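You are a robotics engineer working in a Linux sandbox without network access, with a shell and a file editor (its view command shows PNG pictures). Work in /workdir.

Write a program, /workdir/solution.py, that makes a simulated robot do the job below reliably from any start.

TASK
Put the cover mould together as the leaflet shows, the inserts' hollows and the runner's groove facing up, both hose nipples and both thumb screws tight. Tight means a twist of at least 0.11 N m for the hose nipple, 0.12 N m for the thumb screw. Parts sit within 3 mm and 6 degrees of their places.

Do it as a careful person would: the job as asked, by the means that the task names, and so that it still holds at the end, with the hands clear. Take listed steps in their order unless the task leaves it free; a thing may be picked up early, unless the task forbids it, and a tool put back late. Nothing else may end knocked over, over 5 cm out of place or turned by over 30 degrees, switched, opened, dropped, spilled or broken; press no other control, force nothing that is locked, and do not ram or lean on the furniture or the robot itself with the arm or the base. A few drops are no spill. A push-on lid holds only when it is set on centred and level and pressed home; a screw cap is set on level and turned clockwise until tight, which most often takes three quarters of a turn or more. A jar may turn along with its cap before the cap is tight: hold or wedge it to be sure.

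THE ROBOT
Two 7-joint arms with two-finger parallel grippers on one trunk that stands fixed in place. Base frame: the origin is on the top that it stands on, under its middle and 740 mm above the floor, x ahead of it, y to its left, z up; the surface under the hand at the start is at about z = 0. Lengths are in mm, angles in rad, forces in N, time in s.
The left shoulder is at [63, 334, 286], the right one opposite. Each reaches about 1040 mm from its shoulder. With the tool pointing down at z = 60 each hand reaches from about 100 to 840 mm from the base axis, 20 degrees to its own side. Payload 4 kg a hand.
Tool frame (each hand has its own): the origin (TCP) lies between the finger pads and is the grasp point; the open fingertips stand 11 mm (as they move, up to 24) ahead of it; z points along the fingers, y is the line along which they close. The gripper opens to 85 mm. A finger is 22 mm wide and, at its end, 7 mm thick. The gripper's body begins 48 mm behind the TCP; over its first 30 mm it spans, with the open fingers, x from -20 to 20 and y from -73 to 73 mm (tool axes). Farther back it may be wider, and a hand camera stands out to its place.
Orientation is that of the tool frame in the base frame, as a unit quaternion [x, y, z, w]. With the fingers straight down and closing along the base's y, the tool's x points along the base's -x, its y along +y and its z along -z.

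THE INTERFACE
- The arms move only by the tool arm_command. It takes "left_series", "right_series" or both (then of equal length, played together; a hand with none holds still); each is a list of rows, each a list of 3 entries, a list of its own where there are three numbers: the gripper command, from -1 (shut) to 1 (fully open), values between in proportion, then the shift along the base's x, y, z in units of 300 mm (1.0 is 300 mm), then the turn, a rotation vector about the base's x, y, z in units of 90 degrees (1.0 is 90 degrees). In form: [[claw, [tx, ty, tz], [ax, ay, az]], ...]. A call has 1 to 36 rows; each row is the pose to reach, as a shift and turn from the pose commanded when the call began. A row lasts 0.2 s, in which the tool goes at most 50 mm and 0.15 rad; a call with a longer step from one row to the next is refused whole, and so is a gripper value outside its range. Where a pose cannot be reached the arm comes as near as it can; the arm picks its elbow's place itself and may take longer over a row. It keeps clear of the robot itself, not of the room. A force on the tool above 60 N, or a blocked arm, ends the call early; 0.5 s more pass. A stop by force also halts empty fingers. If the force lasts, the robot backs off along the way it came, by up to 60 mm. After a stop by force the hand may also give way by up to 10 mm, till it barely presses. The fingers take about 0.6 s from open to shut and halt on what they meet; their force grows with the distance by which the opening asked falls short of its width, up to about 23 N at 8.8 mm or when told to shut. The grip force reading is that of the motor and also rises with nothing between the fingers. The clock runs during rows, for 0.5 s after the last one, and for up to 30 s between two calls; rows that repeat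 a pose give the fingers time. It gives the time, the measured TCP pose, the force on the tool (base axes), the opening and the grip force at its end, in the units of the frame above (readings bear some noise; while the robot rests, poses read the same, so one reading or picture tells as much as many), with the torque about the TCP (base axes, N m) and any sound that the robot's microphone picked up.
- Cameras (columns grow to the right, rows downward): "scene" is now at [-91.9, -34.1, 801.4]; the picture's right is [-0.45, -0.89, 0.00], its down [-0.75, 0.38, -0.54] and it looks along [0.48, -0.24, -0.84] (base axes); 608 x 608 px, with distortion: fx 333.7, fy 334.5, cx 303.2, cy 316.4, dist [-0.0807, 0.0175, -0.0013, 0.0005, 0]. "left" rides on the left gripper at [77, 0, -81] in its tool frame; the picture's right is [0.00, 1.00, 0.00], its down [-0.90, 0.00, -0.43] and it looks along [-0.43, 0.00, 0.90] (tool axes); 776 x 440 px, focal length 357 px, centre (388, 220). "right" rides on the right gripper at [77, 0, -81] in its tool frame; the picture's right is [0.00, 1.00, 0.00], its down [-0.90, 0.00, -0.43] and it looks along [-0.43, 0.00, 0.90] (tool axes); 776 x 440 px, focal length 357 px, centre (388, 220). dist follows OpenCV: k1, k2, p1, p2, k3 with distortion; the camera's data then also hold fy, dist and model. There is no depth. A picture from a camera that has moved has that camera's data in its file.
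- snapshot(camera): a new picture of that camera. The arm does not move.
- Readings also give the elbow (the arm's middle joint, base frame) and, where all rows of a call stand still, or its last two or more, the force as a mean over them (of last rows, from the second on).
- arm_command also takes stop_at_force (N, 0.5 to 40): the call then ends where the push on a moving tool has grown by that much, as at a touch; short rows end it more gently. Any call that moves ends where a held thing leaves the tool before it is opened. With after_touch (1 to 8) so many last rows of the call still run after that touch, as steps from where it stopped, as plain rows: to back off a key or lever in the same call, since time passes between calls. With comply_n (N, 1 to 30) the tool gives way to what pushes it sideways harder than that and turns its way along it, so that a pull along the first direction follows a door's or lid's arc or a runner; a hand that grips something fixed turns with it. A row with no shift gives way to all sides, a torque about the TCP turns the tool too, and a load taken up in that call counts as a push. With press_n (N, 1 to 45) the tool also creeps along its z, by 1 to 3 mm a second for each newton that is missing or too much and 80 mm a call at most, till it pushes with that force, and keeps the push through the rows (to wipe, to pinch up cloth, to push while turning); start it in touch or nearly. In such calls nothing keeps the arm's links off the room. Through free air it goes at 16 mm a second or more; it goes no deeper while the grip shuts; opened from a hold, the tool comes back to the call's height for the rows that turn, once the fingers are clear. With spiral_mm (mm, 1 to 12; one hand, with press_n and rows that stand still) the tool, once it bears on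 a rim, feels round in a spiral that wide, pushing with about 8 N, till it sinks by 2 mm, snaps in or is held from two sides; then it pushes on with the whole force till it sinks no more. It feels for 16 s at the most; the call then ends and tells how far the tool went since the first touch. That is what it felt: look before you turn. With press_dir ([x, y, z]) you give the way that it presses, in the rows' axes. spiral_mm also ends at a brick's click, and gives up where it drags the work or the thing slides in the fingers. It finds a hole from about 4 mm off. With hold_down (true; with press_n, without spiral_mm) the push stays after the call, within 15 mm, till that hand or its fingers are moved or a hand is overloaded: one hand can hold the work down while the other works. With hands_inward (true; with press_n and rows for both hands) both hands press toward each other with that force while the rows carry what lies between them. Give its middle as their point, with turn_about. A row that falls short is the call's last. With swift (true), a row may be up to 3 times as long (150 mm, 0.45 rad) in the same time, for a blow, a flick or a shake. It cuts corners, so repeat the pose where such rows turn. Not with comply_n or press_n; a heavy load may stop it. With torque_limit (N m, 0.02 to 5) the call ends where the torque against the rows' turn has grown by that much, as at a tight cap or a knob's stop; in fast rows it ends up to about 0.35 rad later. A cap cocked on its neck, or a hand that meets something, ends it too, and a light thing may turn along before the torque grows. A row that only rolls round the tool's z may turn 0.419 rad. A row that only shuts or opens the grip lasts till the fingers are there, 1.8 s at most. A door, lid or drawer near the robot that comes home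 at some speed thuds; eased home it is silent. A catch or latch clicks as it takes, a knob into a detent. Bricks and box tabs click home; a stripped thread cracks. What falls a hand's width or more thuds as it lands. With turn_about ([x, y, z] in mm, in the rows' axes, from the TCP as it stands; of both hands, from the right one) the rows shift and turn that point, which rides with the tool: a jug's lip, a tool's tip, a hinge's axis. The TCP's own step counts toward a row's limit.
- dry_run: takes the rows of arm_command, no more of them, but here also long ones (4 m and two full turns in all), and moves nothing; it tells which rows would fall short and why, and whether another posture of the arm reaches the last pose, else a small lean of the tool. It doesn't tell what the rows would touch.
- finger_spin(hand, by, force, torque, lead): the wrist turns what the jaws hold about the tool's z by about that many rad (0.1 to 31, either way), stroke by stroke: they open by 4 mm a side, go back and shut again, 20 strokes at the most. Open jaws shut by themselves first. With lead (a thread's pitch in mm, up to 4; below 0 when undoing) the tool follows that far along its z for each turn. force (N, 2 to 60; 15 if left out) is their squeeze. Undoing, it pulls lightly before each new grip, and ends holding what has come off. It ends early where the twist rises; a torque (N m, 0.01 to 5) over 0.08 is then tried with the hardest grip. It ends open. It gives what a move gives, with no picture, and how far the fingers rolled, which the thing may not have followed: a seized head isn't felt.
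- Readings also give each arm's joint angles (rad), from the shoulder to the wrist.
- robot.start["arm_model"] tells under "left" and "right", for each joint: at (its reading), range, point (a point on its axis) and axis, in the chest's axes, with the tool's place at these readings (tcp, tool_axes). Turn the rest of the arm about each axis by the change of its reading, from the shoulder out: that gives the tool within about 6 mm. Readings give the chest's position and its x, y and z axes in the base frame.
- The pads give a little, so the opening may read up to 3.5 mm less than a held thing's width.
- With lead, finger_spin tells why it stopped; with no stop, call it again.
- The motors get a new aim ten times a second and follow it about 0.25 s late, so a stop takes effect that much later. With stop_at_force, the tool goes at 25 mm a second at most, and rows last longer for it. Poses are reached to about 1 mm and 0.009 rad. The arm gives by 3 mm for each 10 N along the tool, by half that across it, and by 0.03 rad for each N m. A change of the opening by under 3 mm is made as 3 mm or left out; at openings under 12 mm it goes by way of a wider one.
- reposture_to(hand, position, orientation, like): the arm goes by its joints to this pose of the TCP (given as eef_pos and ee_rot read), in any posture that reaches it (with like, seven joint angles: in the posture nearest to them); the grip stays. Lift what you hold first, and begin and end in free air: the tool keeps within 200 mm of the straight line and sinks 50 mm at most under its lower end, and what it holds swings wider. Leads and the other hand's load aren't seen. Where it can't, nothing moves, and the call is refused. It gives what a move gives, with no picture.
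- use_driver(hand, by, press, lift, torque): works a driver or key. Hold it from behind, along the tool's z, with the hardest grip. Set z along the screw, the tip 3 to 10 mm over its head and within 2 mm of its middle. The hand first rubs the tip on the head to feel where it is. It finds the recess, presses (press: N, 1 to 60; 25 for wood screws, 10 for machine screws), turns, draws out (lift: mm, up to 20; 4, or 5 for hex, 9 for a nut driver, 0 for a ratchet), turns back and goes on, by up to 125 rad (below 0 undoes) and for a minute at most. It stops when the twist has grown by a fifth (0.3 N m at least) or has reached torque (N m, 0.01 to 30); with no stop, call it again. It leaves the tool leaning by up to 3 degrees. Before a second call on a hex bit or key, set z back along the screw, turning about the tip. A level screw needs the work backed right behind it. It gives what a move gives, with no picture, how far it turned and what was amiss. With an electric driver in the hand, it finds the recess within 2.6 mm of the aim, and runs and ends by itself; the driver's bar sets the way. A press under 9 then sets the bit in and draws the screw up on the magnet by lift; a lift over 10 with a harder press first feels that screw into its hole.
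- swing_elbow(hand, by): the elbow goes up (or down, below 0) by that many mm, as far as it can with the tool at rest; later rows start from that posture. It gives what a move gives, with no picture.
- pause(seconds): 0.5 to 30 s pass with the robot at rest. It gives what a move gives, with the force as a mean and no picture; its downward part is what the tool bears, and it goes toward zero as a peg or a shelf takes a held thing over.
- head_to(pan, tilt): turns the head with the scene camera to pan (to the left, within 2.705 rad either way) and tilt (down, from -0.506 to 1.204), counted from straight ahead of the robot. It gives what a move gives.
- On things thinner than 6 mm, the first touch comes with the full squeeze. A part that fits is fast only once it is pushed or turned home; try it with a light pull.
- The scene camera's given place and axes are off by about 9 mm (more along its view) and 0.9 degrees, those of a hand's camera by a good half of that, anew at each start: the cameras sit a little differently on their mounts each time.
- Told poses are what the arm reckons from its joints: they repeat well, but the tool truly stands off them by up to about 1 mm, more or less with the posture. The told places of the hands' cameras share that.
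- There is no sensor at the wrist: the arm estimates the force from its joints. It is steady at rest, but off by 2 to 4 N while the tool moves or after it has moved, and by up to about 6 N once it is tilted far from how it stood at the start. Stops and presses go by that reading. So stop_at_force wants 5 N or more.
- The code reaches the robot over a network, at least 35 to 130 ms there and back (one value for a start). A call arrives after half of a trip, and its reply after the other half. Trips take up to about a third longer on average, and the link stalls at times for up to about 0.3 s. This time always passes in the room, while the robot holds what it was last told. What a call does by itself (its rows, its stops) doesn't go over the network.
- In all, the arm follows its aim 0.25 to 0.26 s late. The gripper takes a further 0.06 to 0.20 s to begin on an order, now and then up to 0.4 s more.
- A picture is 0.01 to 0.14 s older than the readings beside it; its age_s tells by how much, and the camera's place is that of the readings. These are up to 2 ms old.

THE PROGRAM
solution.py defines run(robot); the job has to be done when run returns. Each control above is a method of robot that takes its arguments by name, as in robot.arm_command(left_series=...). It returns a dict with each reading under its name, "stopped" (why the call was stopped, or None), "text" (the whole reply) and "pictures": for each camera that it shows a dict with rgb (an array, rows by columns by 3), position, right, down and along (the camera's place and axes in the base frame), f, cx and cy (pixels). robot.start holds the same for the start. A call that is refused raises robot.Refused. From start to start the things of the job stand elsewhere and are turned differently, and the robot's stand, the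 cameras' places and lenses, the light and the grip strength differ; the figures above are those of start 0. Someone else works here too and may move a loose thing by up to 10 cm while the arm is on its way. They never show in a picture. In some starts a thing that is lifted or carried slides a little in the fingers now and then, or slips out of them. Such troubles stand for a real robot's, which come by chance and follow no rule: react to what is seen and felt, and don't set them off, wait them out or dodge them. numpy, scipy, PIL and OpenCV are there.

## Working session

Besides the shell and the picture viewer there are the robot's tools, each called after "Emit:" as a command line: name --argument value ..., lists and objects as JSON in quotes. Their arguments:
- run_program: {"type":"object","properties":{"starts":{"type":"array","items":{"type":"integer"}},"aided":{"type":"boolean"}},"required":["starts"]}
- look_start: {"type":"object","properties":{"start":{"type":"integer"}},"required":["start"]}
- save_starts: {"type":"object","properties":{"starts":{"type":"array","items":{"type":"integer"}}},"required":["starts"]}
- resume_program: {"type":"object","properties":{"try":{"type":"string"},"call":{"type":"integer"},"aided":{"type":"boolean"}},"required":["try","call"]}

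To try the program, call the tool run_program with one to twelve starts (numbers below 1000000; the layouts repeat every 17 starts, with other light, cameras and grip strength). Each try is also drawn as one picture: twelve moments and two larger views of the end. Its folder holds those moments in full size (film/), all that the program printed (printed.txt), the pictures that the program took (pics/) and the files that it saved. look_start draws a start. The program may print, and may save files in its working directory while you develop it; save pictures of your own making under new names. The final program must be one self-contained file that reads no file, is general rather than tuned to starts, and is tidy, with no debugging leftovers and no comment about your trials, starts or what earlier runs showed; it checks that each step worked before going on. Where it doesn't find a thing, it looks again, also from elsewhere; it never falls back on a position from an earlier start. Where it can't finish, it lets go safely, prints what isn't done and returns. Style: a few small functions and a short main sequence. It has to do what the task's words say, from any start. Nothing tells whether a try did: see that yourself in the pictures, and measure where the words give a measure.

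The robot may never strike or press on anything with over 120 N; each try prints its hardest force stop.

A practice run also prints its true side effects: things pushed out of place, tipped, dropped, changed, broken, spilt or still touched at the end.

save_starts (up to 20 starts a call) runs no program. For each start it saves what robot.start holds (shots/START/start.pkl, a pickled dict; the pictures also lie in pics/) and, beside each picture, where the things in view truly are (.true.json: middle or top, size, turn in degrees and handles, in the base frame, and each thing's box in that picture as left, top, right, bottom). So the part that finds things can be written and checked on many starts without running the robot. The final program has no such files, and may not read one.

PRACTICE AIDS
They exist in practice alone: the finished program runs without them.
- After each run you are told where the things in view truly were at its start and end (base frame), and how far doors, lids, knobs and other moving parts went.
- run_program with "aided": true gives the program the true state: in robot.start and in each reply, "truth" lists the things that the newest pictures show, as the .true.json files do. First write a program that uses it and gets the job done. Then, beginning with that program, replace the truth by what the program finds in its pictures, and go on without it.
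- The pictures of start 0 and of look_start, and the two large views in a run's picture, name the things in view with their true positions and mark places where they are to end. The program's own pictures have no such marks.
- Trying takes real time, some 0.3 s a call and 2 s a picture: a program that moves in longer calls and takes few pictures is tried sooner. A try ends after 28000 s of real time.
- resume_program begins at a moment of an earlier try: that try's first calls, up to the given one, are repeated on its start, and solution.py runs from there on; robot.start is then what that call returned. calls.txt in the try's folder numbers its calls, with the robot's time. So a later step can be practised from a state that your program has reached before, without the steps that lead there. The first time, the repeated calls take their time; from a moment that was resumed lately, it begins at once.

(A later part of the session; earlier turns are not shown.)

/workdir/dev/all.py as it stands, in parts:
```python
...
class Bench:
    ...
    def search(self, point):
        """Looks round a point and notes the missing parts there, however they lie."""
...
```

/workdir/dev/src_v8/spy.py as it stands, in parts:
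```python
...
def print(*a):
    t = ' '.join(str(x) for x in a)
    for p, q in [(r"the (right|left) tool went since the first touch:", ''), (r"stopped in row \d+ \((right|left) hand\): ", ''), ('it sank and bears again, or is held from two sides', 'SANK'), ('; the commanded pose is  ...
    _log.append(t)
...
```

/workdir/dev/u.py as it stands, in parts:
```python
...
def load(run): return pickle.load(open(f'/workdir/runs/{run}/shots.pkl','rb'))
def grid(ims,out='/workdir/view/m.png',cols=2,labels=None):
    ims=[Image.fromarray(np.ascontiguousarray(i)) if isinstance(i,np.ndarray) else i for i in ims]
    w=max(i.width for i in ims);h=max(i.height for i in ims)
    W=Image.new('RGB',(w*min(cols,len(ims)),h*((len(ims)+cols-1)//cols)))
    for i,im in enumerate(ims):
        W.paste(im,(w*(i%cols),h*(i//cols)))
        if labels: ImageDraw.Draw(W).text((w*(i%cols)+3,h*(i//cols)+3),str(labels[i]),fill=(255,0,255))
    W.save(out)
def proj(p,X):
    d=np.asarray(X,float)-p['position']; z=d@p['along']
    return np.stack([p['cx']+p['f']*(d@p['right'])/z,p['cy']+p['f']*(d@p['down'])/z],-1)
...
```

```bash
cd /workdir; sed -n 1354,1380p solution.py; sed -n 1544,1633p solution.py; grep -n finger_spin runs/025_start127/calls.txt | head -30; ls runs/025_start127/pics | grep png | tr '\n' ' '; cat runs/025_start127/pics/686_right.json
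```

```text
@dataclass(eq=False)
class Seat:
    shape: Shape
    host: Shape  # what its place is measured from
    spot: np.ndarray  # the part's pose in the host's frame
    depth: float  # how far above its place the part meets the first rim
    pitch: float = 0.0  # of its thread
    thread: float = 0.0  # how far it has to be screwed down


SEATS = (
    [Seat(RUNNER, BASE, pose((0, 0, 12)), 18)]
    + [Seat(INSERT, BASE, pose((*p, 12)), 18) for p in POCKETS]
    + [Seat(NIPPLE, BASE, pose((*p, 22.6)), 7.4, 1.25, 3.75) for p in PORTS]
    + [Seat(PILLAR, BASE, pose((*p, 12)), 18) for p in CORNERS]
    + [Seat(PLATE, BASE, pose((0, 0, 42)), 30)]
    + [Seat(BUSH, PLATE, pose((*p, 0)), 30) for p in CORNERS]
    + [Seat(SPRUE, PLATE, pose(), 20), Seat(RING, PLATE, pose((0, 0, 20)), 10)]
    + [Seat(SCREW, RING, pose((*p, -4.2)), 14.2, 0.8, 4) for p in TAPS])
COVERS = {RUNNER: PLATE, INSERT: PLATE, PILLAR: BUSH, PLATE: BUSH, SPRUE: RING, RING: SCREW}
FIRM, TIGHT = 0.2, 0.125  # N m: the twist aimed at, and the least that will do if the pads slip
STROKE = 2.5


def host_of(bench, seat):
    return next(thing for thing in bench.mould if thing.shape is seat.host)
def examine(bench, seat):
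    """How high a part stands in its seat, by three close views; if it's out of place, the seat is vacant."""
    part, top = bench.filled[seat], (0, 0, seat.shape.height)
    views = bench.look_round(placed(part.T, top), 130 + seat.shape.radius)
    others, place = bench.known(part), host_in(views, bench, seat) @ seat.spot
    askew = [Thing(seat.shape, stepped(place, (0, 0, z, a, b, 0)))
             for z in np.arange(0, seat.depth + 4, 4) for a, b in product((0, -0.2, 0.2), repeat=2)]
    seen = right_way_up(best_fit(askew, views, others, 6, range(6)), views, others)
    height = seen.middle[2] - placed(place, seat.shape.middle)[2]
    if seen.score > 0.35 and sits(seen, raised(place, np.clip(height, 0, seat.thread)), 3):
        part.T = pose((*seen.middle[:2], part.T[2, 3]), heading(seen.T))
        return height
    del bench.filled[seat]
    bench.add(seen if seen.score > 0.55 else None, views)
    raise Trouble(f"the {seat.shape.name} doesn't sit in its place")


def inspect(bench):
    """Looks round the mould, and examines the uncovered parts that don't seem to be as they were."""
    views = bench.look_round(placed(bench.base.T, (0, 0, 40)), 250)
    for seat, part in list(bench.filled.items()):
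        covers = [t for t in bench.mould if t.shape is COVERS.get(seat.shape)]
        if not seat.thread and all(apart(t.T, part.T) > t.shape.radius + seat.shape.radius for t in covers):
            seen = fit(part, views, bench.known(part))
            if seen.sight > 60 and (seen.score < 0.4 or not sits(seen, part.T, 2.5)):
                examine(bench, seat)


# ---------------------------------------------------------------- tightening

def turning_pose(bench, shape, place):
    """The arm and its pose, as upright as can be, in which it can roll round a threaded part."""
    width = grips(shape)[0].width
    hand, arms = hand_balls(width + 12), (bench.active, bench.other(bench.active))
    for lean, arm in product(np.arange(0, 0.25, 0.03), arms):
        point = placed(place, (0, 0, HOLDS[shape][0] + 5 + 15 * lean))
        x, y, _ = point - arm.links.shoulder
        frame, room, ways = pose(point, np.arctan2(y, x), lean), bench.room(arm), []
        for yaw in np.arange(0, 2 * PI, PI / 8):
            tool = frame @ pose(yaw=yaw, pitch=PI) @ pose((0, 0, 4 - fingertip(width)))
            stroke = [tool @ pose(yaw=a) for a in np.arange(-0.2, STROKE + 0.5, 0.2)]
            q = arm.reach(room, [raised(tool, HOVER), tool], hand)
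            path = q is not None and arm.links.follow(q, stroke)
            if path and room.lets_pass([arm.links.balls(posture, hand) for posture in path]):
                ways.append((abs(q[2]) + abs(q[6] + path[-1][6]), tool))
        if ways:
            return arm, min(ways, key=lambda way: way[0])[1]
    raise Trouble(f"neither hand can turn the {shape.name}")


def screw_down(arm, tool, seat):
    """Turns a part stroke by stroke till it has twice taken the twist; gives how far down that led."""
    strokes = int(2 * PI * seat.thread / seat.pitch / STROKE) + 5
    turned, twists = 0.0, 0
    for by, torque in [(STROKE, FIRM)] * strokes + [(0.4, TIGHT)] * 4:
        reply = arm.call("finger_spin", tool, hand=arm.name, by=by, force=60, torque=torque, lead=seat.pitch)
        turned += reply["fingers rolled"]
        twists += "twist" in (reply["stopped"] or "")
        arm.grip(arm.opening)
        arm.glide(line(arm.aim, tool))
        if twists == 2:
            print(f"The {seat.shape.name} holds {torque} N m after {turned / (2 * PI):.1f} turns.")
            return seat.pitch * turned / (2 * PI)
    return None


def tighten(bench, seat):
    """Screws a part tight; if that takes too few turns, it has to be seen to be down."""
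    host = host_of(bench, seat)
    arm, tool = turning_pose(bench, seat.shape, host.T @ seat.spot)
    spot = inv(host.T) @ raised(tool, 1.5)
    bench.use(arm)
    arm.opening = grips(seat.shape)[0].width + 12
    bench.approach(arm, tool, HOVER)
    tool = host_in([arm.view()], bench, seat) @ spot
    arm.lower(tool)
    sunk = screw_down(arm, tool, seat)
    arm.rise(HOVER)
    if sunk is not None and sunk > 0.8 * seat.thread:
        check(bench, seat, [arm.view()])
    elif examine(bench, seat) > 0.75 * seat.thread:
        bench.loose.append(bench.filled.pop(seat))
        raise Trouble(f"the {seat.shape.name} hasn't caught its thread")
    elif sunk is None:
        raise Trouble(f"the {seat.shape.name} doesn't get tight")
    bench.tight.append(seat)


# ---------------------------------------------------------------- the job

193:193 410.8 s finger_spin
196:196 425.2 s finger_spin
199:199 439.7 s finger_spin
202:202 453.9 s finger_spin
205:205 468.4 s finger_spin
208:208 482.9 s finger_spin
211:211 496.8 s finger_spin
214:214 518.0 s finger_spin
217:217 534.5 s finger_spin
244:244 587.6 s finger_spin
247:247 602.0 s finger_spin
250:250 616.5 s finger_spin
253:253 631.1 s finger_spin
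256:256 645.0 s finger_spin
259:259 659.5 s finger_spin
262:262 674.0 s finger_spin
265:265 694.3 s finger_spin
268:268 710.6 s finger_spin
502:502 1113.2 s finger_spin
505:505 1127.6 s finger_spin
508:508 1141.9 s finger_spin
511:511 1156.3 s finger_spin
514:514 1170.5 s finger_spin
517:517 1185.0 s finger_spin
520:520 1199.4 s finger_spin
523:523 1213.9 s finger_spin
526:526 1228.3 s finger_spin
529:529 1242.9 s finger_spin
532:532 1257.3 s finger_spin
535:535 1271.0 s finger_spin
000_left.png 000_right.png 000_scene.png 005_left.png 017_right.png 022_right.png 028_right.png 035_right.png 040_right.png 045_right.png 052_right.png 056_right.png 061_right.png 064_right.png 066_right.png 071_right.png 077_right.png 080_right.png 082_right.png 088_right.png 096_right.png 102_right.png 109_right.png 118_right.png 123_right.png 131_right.png 138_right.png 144_right.png 150_right.png 157_right.png 163_right.png 174_right.png 193_right.png 200_right.png 206_right.png 214_right.png 219_right.png 224_right.png 258_right.png 263_right.png 271_right.png 276_right.png 280_right.png 314_right.png 319_right.png 327_right.png 329_right.png 334_right.png 337_right.png 344_right.png 346_right.png 352_right.png 358_right.png 365_right.png 370_right.png 375_right.png 384_right.png 389_right.png 394_right.png 398_right.png 403_right.png 408_right.png 415_right.png 420_right.png 425_right.png 431_right.png 436_right.png 441_right.png 449_right.png 454_right.png 461_right.png 469_right.png 474_right.png 479_right.png 487_right.png 493_right.png 498_right.png 505_right.png 510_right.png 515_right.png 522_right.png 528_right.png 533_right.png 540_right.png 542_right.png 548_right.png 550_right.png 598_right.png 604_right.png 614_right.png 616_right.png 621_right.png 625_right.png 673_right.png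 678_right.png 682_right.png 686_right.png {"position": [386.1, -319.3, 276.4], "right": [-0.0029, -1.0, 0.0008], "down": [-0.9035, 0.0029, 0.4285], "along": [-0.4286, 0.0005, -0.9035], "f": 356.7, "cx": 388.0, "cy": 220.0, "age_s": 0.049}
```

```bash
cd /workdir/dev; python3 - <<'E'
import glob,re,json,numpy as np
from PIL import Image
from u import grid
S=[120,127,128,130,131,104,109,112,118,116]
ims,labels=[],[]
for s in S:
    fs=sorted([f for f in glob.glob(f'/workdir/runs/025_start{s}/pics/*.png') if 'scene' not in f],key=lambda f:int(re.search(r'/(\d+)_\w+\.png',f).group(1)))
    J=[json.load(open(f[:-4]+'.json')) for f in fs]
    aim=lambda j:np.array(j['position'])+250*np.array(j['along'])
    c=aim(J[-3])
    idx=[i for i,j in enumerate(J) if np.linalg.norm(aim(j)-c)<15]
    print(s,[fs[i].split('/')[-1][:3] for i in idx])
    firsts=[i for i in idx if i+1 in idx and i-1 not in idx and int(fs[i].split('/')[-1][:3])>340]
    i=firsts[0]
    ims.append(Image.open(fs[i]).convert('RGB').crop((388-110,220-130,388+110,220+130)).resize((308,364),Image.LANCZOS)); labels.append(f'{s} {fs[i].split("/")[-1]}')
grid(ims,cols=5,labels=labels)
E
```

```text
120 ['458', '833']Traceback (most recent call last):
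  File "<stdin>", line 14, in <module>
IndexError: list index out of range
```

View /workdir/view/m.png

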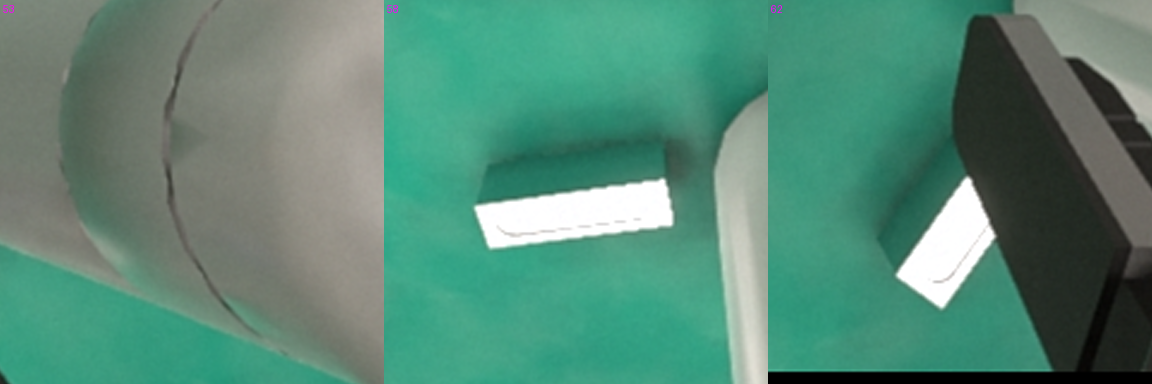

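```bash
cd /workdir/dev; python3 - <<'E'
import glob,re,json,numpy as np
from PIL import Image
from u import grid
S=[120,127,128,130,131,104,109,112,118,116]
A,B,labels=[],[],[]
for s in S:
    fs=sorted([f for f in glob.glob(f'/workdir/runs/025_start{s}/pics/*.png') if 'scene' not in f],key=lambda f:int(re.search(r'/(\d+)_\w+\.png',f).group(1)))
    J=[json.load(open(f[:-4]+'.json')) for f in fs]
    aim=lambda j:np.array(j['position'])+250*np.array(j['along'])
    d=[sum(np.linalg.norm(np.array(J[i+k]['position'])-J[-3+k]['position']) for k in range(3)) if len(J)*0.35<i<len(J)*0.8 else 1e9 for i in range(len(J)-3)]
    i=int(np.argmin(d)); print(s,fs[i].split('/')[-1],round(d[i]))
    A.append(Image.open(fs[i]).convert('RGB').crop((388-110,180-130,388+110,180+130)).resize((308,364),Image.LANCZOS)); labels.append(f'{s} {fs[i].split("/")[-1]}')
    B.append(Image.open(fs[i+2]).convert('RGB').crop((388-110,220-130,388+110,220+130)).resize((308,364),Image.LANCZOS))
grid(A,out='/workdir/view/preA.png',cols=5,labels=labels)
grid(B,out='/workdir/view/preB.png',cols=5,labels=labels)
E
```

```text
120 450_right.png 248
127 389_right.png 205
128 448_right.png 249
130 446_right.png 248
131 429_right.png 203
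104 485_right.png 76
109 393_right.png 235
112 379_right.png 77
118 602_right.png 3
116 401_right.png 204
```

View /workdir/view/preA.png

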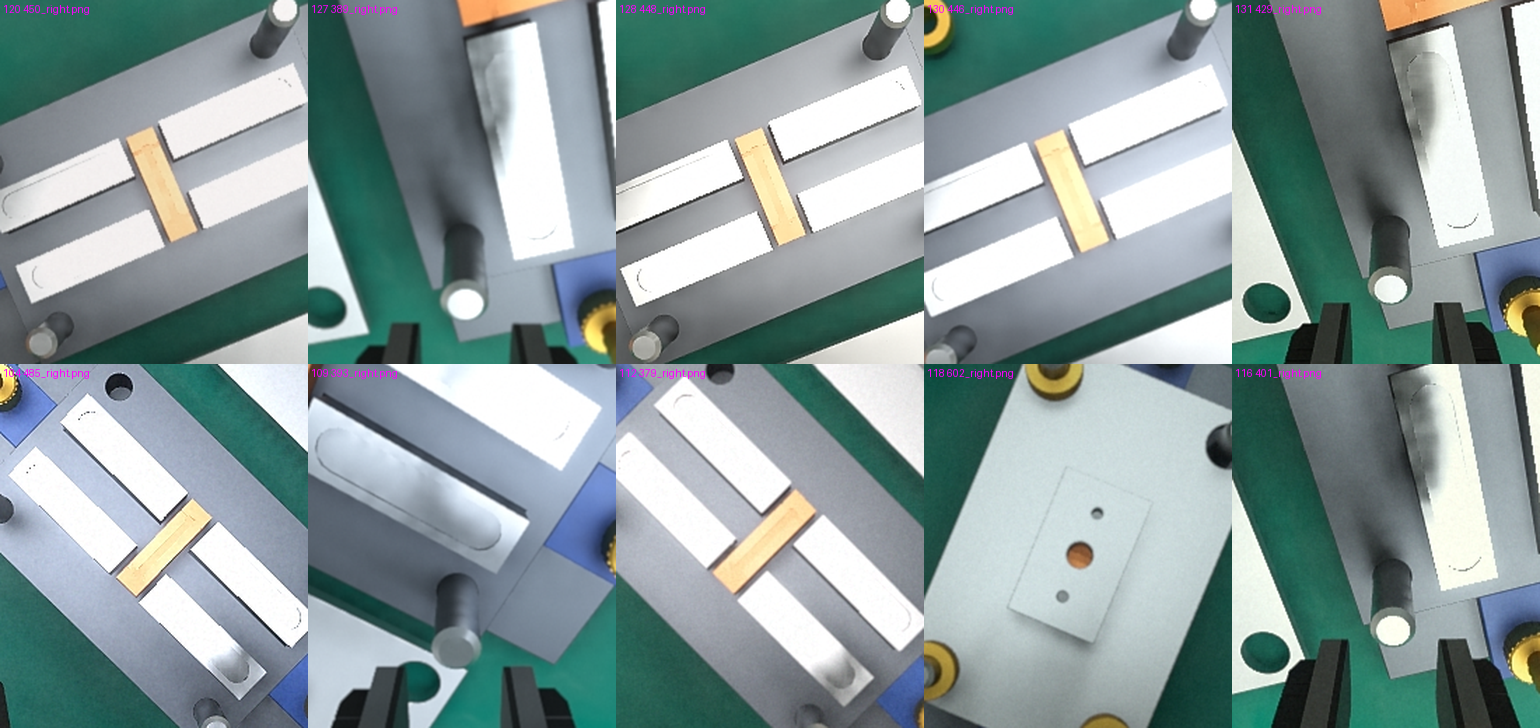

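```bash
cd /workdir/dev; grep -n "^POCKETS\|^CORNERS\|^PORTS" ../solution.py; python3 - <<'E'
import glob,re,json,numpy as np,cv2
from PIL import Image
from u import grid,proj
S=[120,127,128,130,131,104,109,112,118,116]
rows=[];labels=[]
for s in S:
    fs=sorted([f for f in glob.glob(f'/workdir/runs/025_start{s}/pics/*.png') if 'scene' not in f],key=lambda f:int(re.search(r'/(\d+)_\w+\.png',f).group(1)))
    J=[{k:np.array(v) for k,v in json.load(open(f[:-4]+'.json')).items()} for f in fs]
    j=J[-3]; im=np.array(Image.open(fs[-3]).convert('RGB')).astype(int)
    m=((im[...,0]>1.9*im[...,1])&(im[...,0]>120)); m[:, :300]=0; m[:,480:]=0; m[290:]=0
    v,u=np.argwhere(m).mean(0)
    d=j['along']+(u-j['cx'])/j['f']*j['right']+(v-j['cy'])/j['f']*j['down']; c=j['position']+d*(72-j['position'][2])/d[2]
    ys,xs=np.meshgrid(np.arange(95,-95,-0.5),np.arange(42,-42,-0.5))
    X=np.stack([c[0]+xs,c[1]+ys,np.full(xs.shape,42.)],-1)
    cand=[]
    for f,j in zip(fs,J):
        p=proj(j,X).astype(np.float32)
        w=cv2.remap(np.array(Image.open(f).convert('RGB')),p[...,0],p[...,1],cv2.INTER_CUBIC)
        mid=w[60:108,186:194].astype(int); copper=((mid[...,0]>mid[...,2]+35)).mean()
        bright=min((w[a:a+14,b:b+100].min(-1)>120).mean() for a in (47,107) for b in (55,225))
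        dist=np.linalg.norm(j['position']-X[84,190])
        if copper>0.8 and (w.max(-1)==0).mean()<0.1: cand.append((round(bright,1),-dist,f,w))
    cand.sort(key=lambda t:t[:2],reverse=True)
    for t in (cand+cand+cand+cand)[:4]:
        rows.append((255*(t[3]/255.)**2.5).astype(np.uint8)); labels.append(f'{s} {t[2].split("/")[-1]}')
grid(rows[:20],out='/workdir/view/preA.png',cols=4,labels=labels[:20])
grid(rows[20:],out='/workdir/view/preB.png',cols=4,labels=labels[20:])
print(len(rows))
E
```

```text
218:CORNERS = [(46 * i, 78 * j) for i, j in product(SIDES, SIDES)]
219:POCKETS = [(19 * i, 47 * j) for i, j in product(SIDES, SIDES)]
220:PORTS = [(0, 121 * j) for j in SIDES]
40
```

View /workdir/view/preA.png

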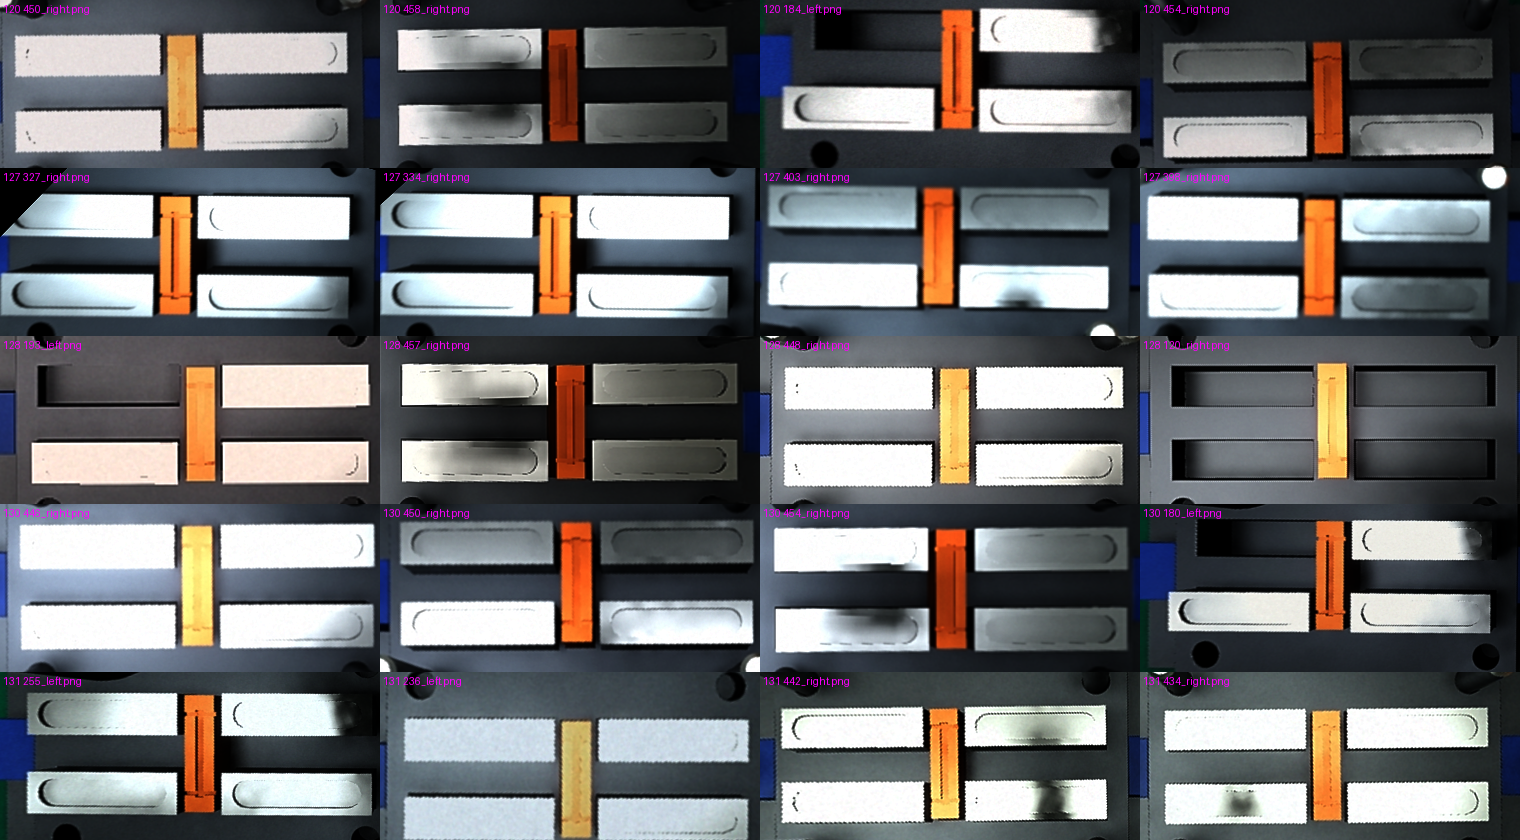

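View /workdir/view/preB.png

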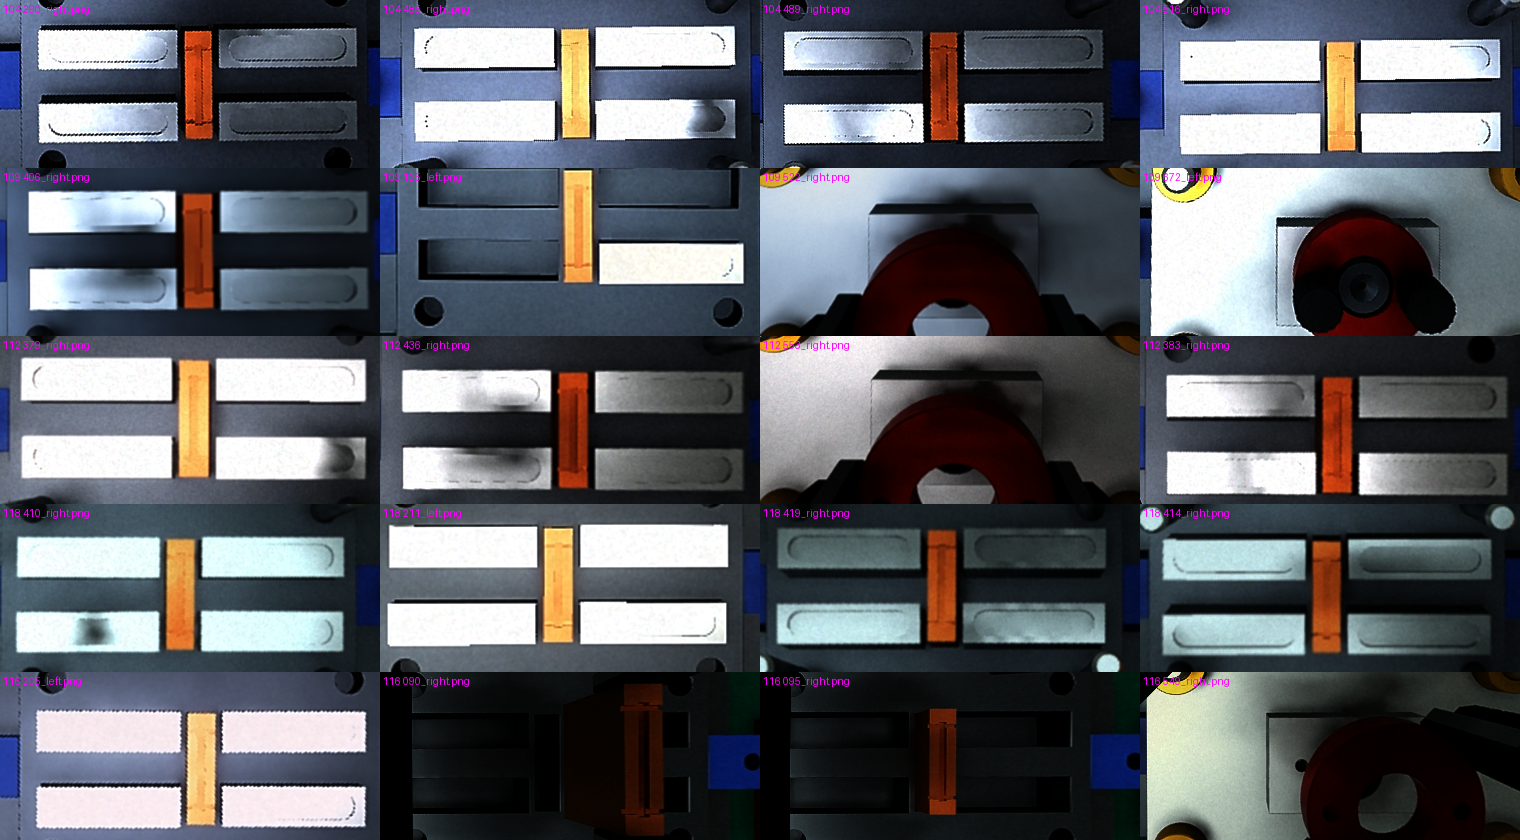

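```bash
cd /workdir/dev; python3 - <<'E'
import glob,re,numpy as np
from PIL import Image
from u import grid
n=lambda f:int(re.search(r'/(\d+)_\w+\.png',f).group(1))
fs=[f for f in sorted(glob.glob('/workdir/runs/025_start116/pics/*.png'),key=n) if n(f)>401][:3]
ims=[(255*(np.array(Image.open(f).convert('RGB').crop((388-150,30,388+150,340)).resize((510,527),Image.LANCZOS))/255.)**2).astype(np.uint8) for f in fs]
grid(ims,out='/workdir/view/pre116.png',cols=3,labels=[f.split('/')[-1] for f in fs])
E
cd /workdir; cmp solution.py runs/025_start116/solution.py && echo "solution.py is the one that ran"; grep -n "open(\|pickle\|truth\|imwrite\|\.save(" solution.py; grep -n "^import\|^from" solution.py
```

```text
solution.py is the one that ran
7:from contextlib import suppress
8:from copy import copy
9:from dataclasses import dataclass
10:from itertools import product
12:import cv2
13:import numpy as np
14:from numpy.linalg import inv, norm
15:from scipy.ndimage import gaussian_filter1d
16:from scipy.optimize import least_squares
17:from scipy.spatial.transform import Rotation
```

View /workdir/view/pre116.png

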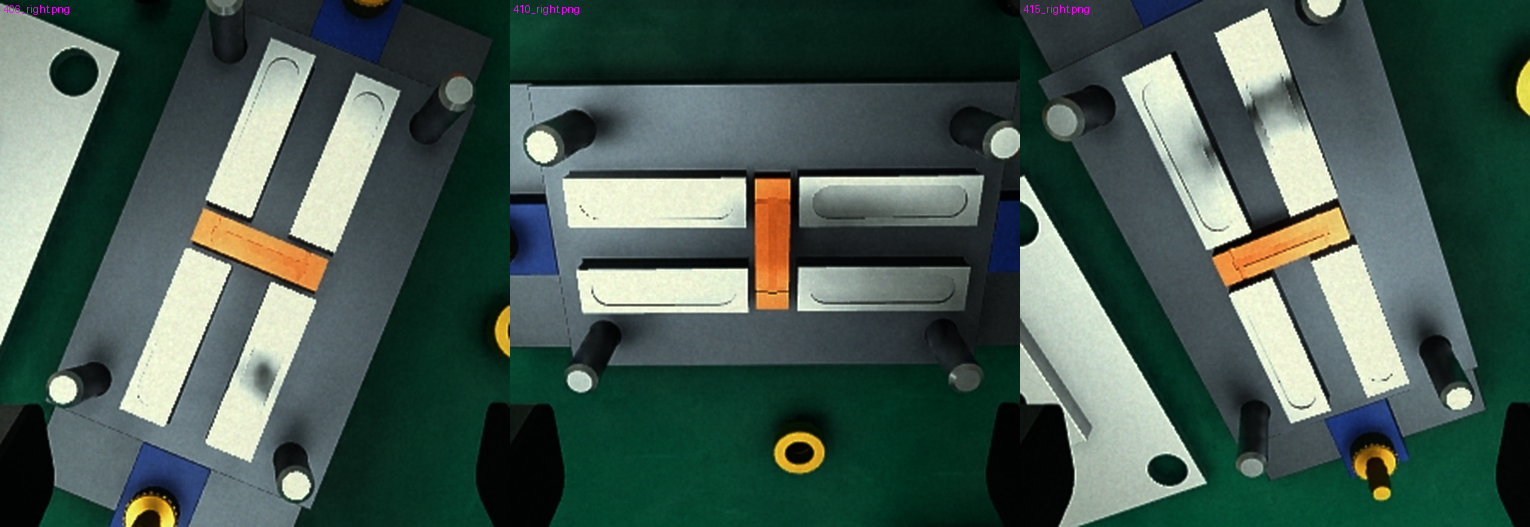

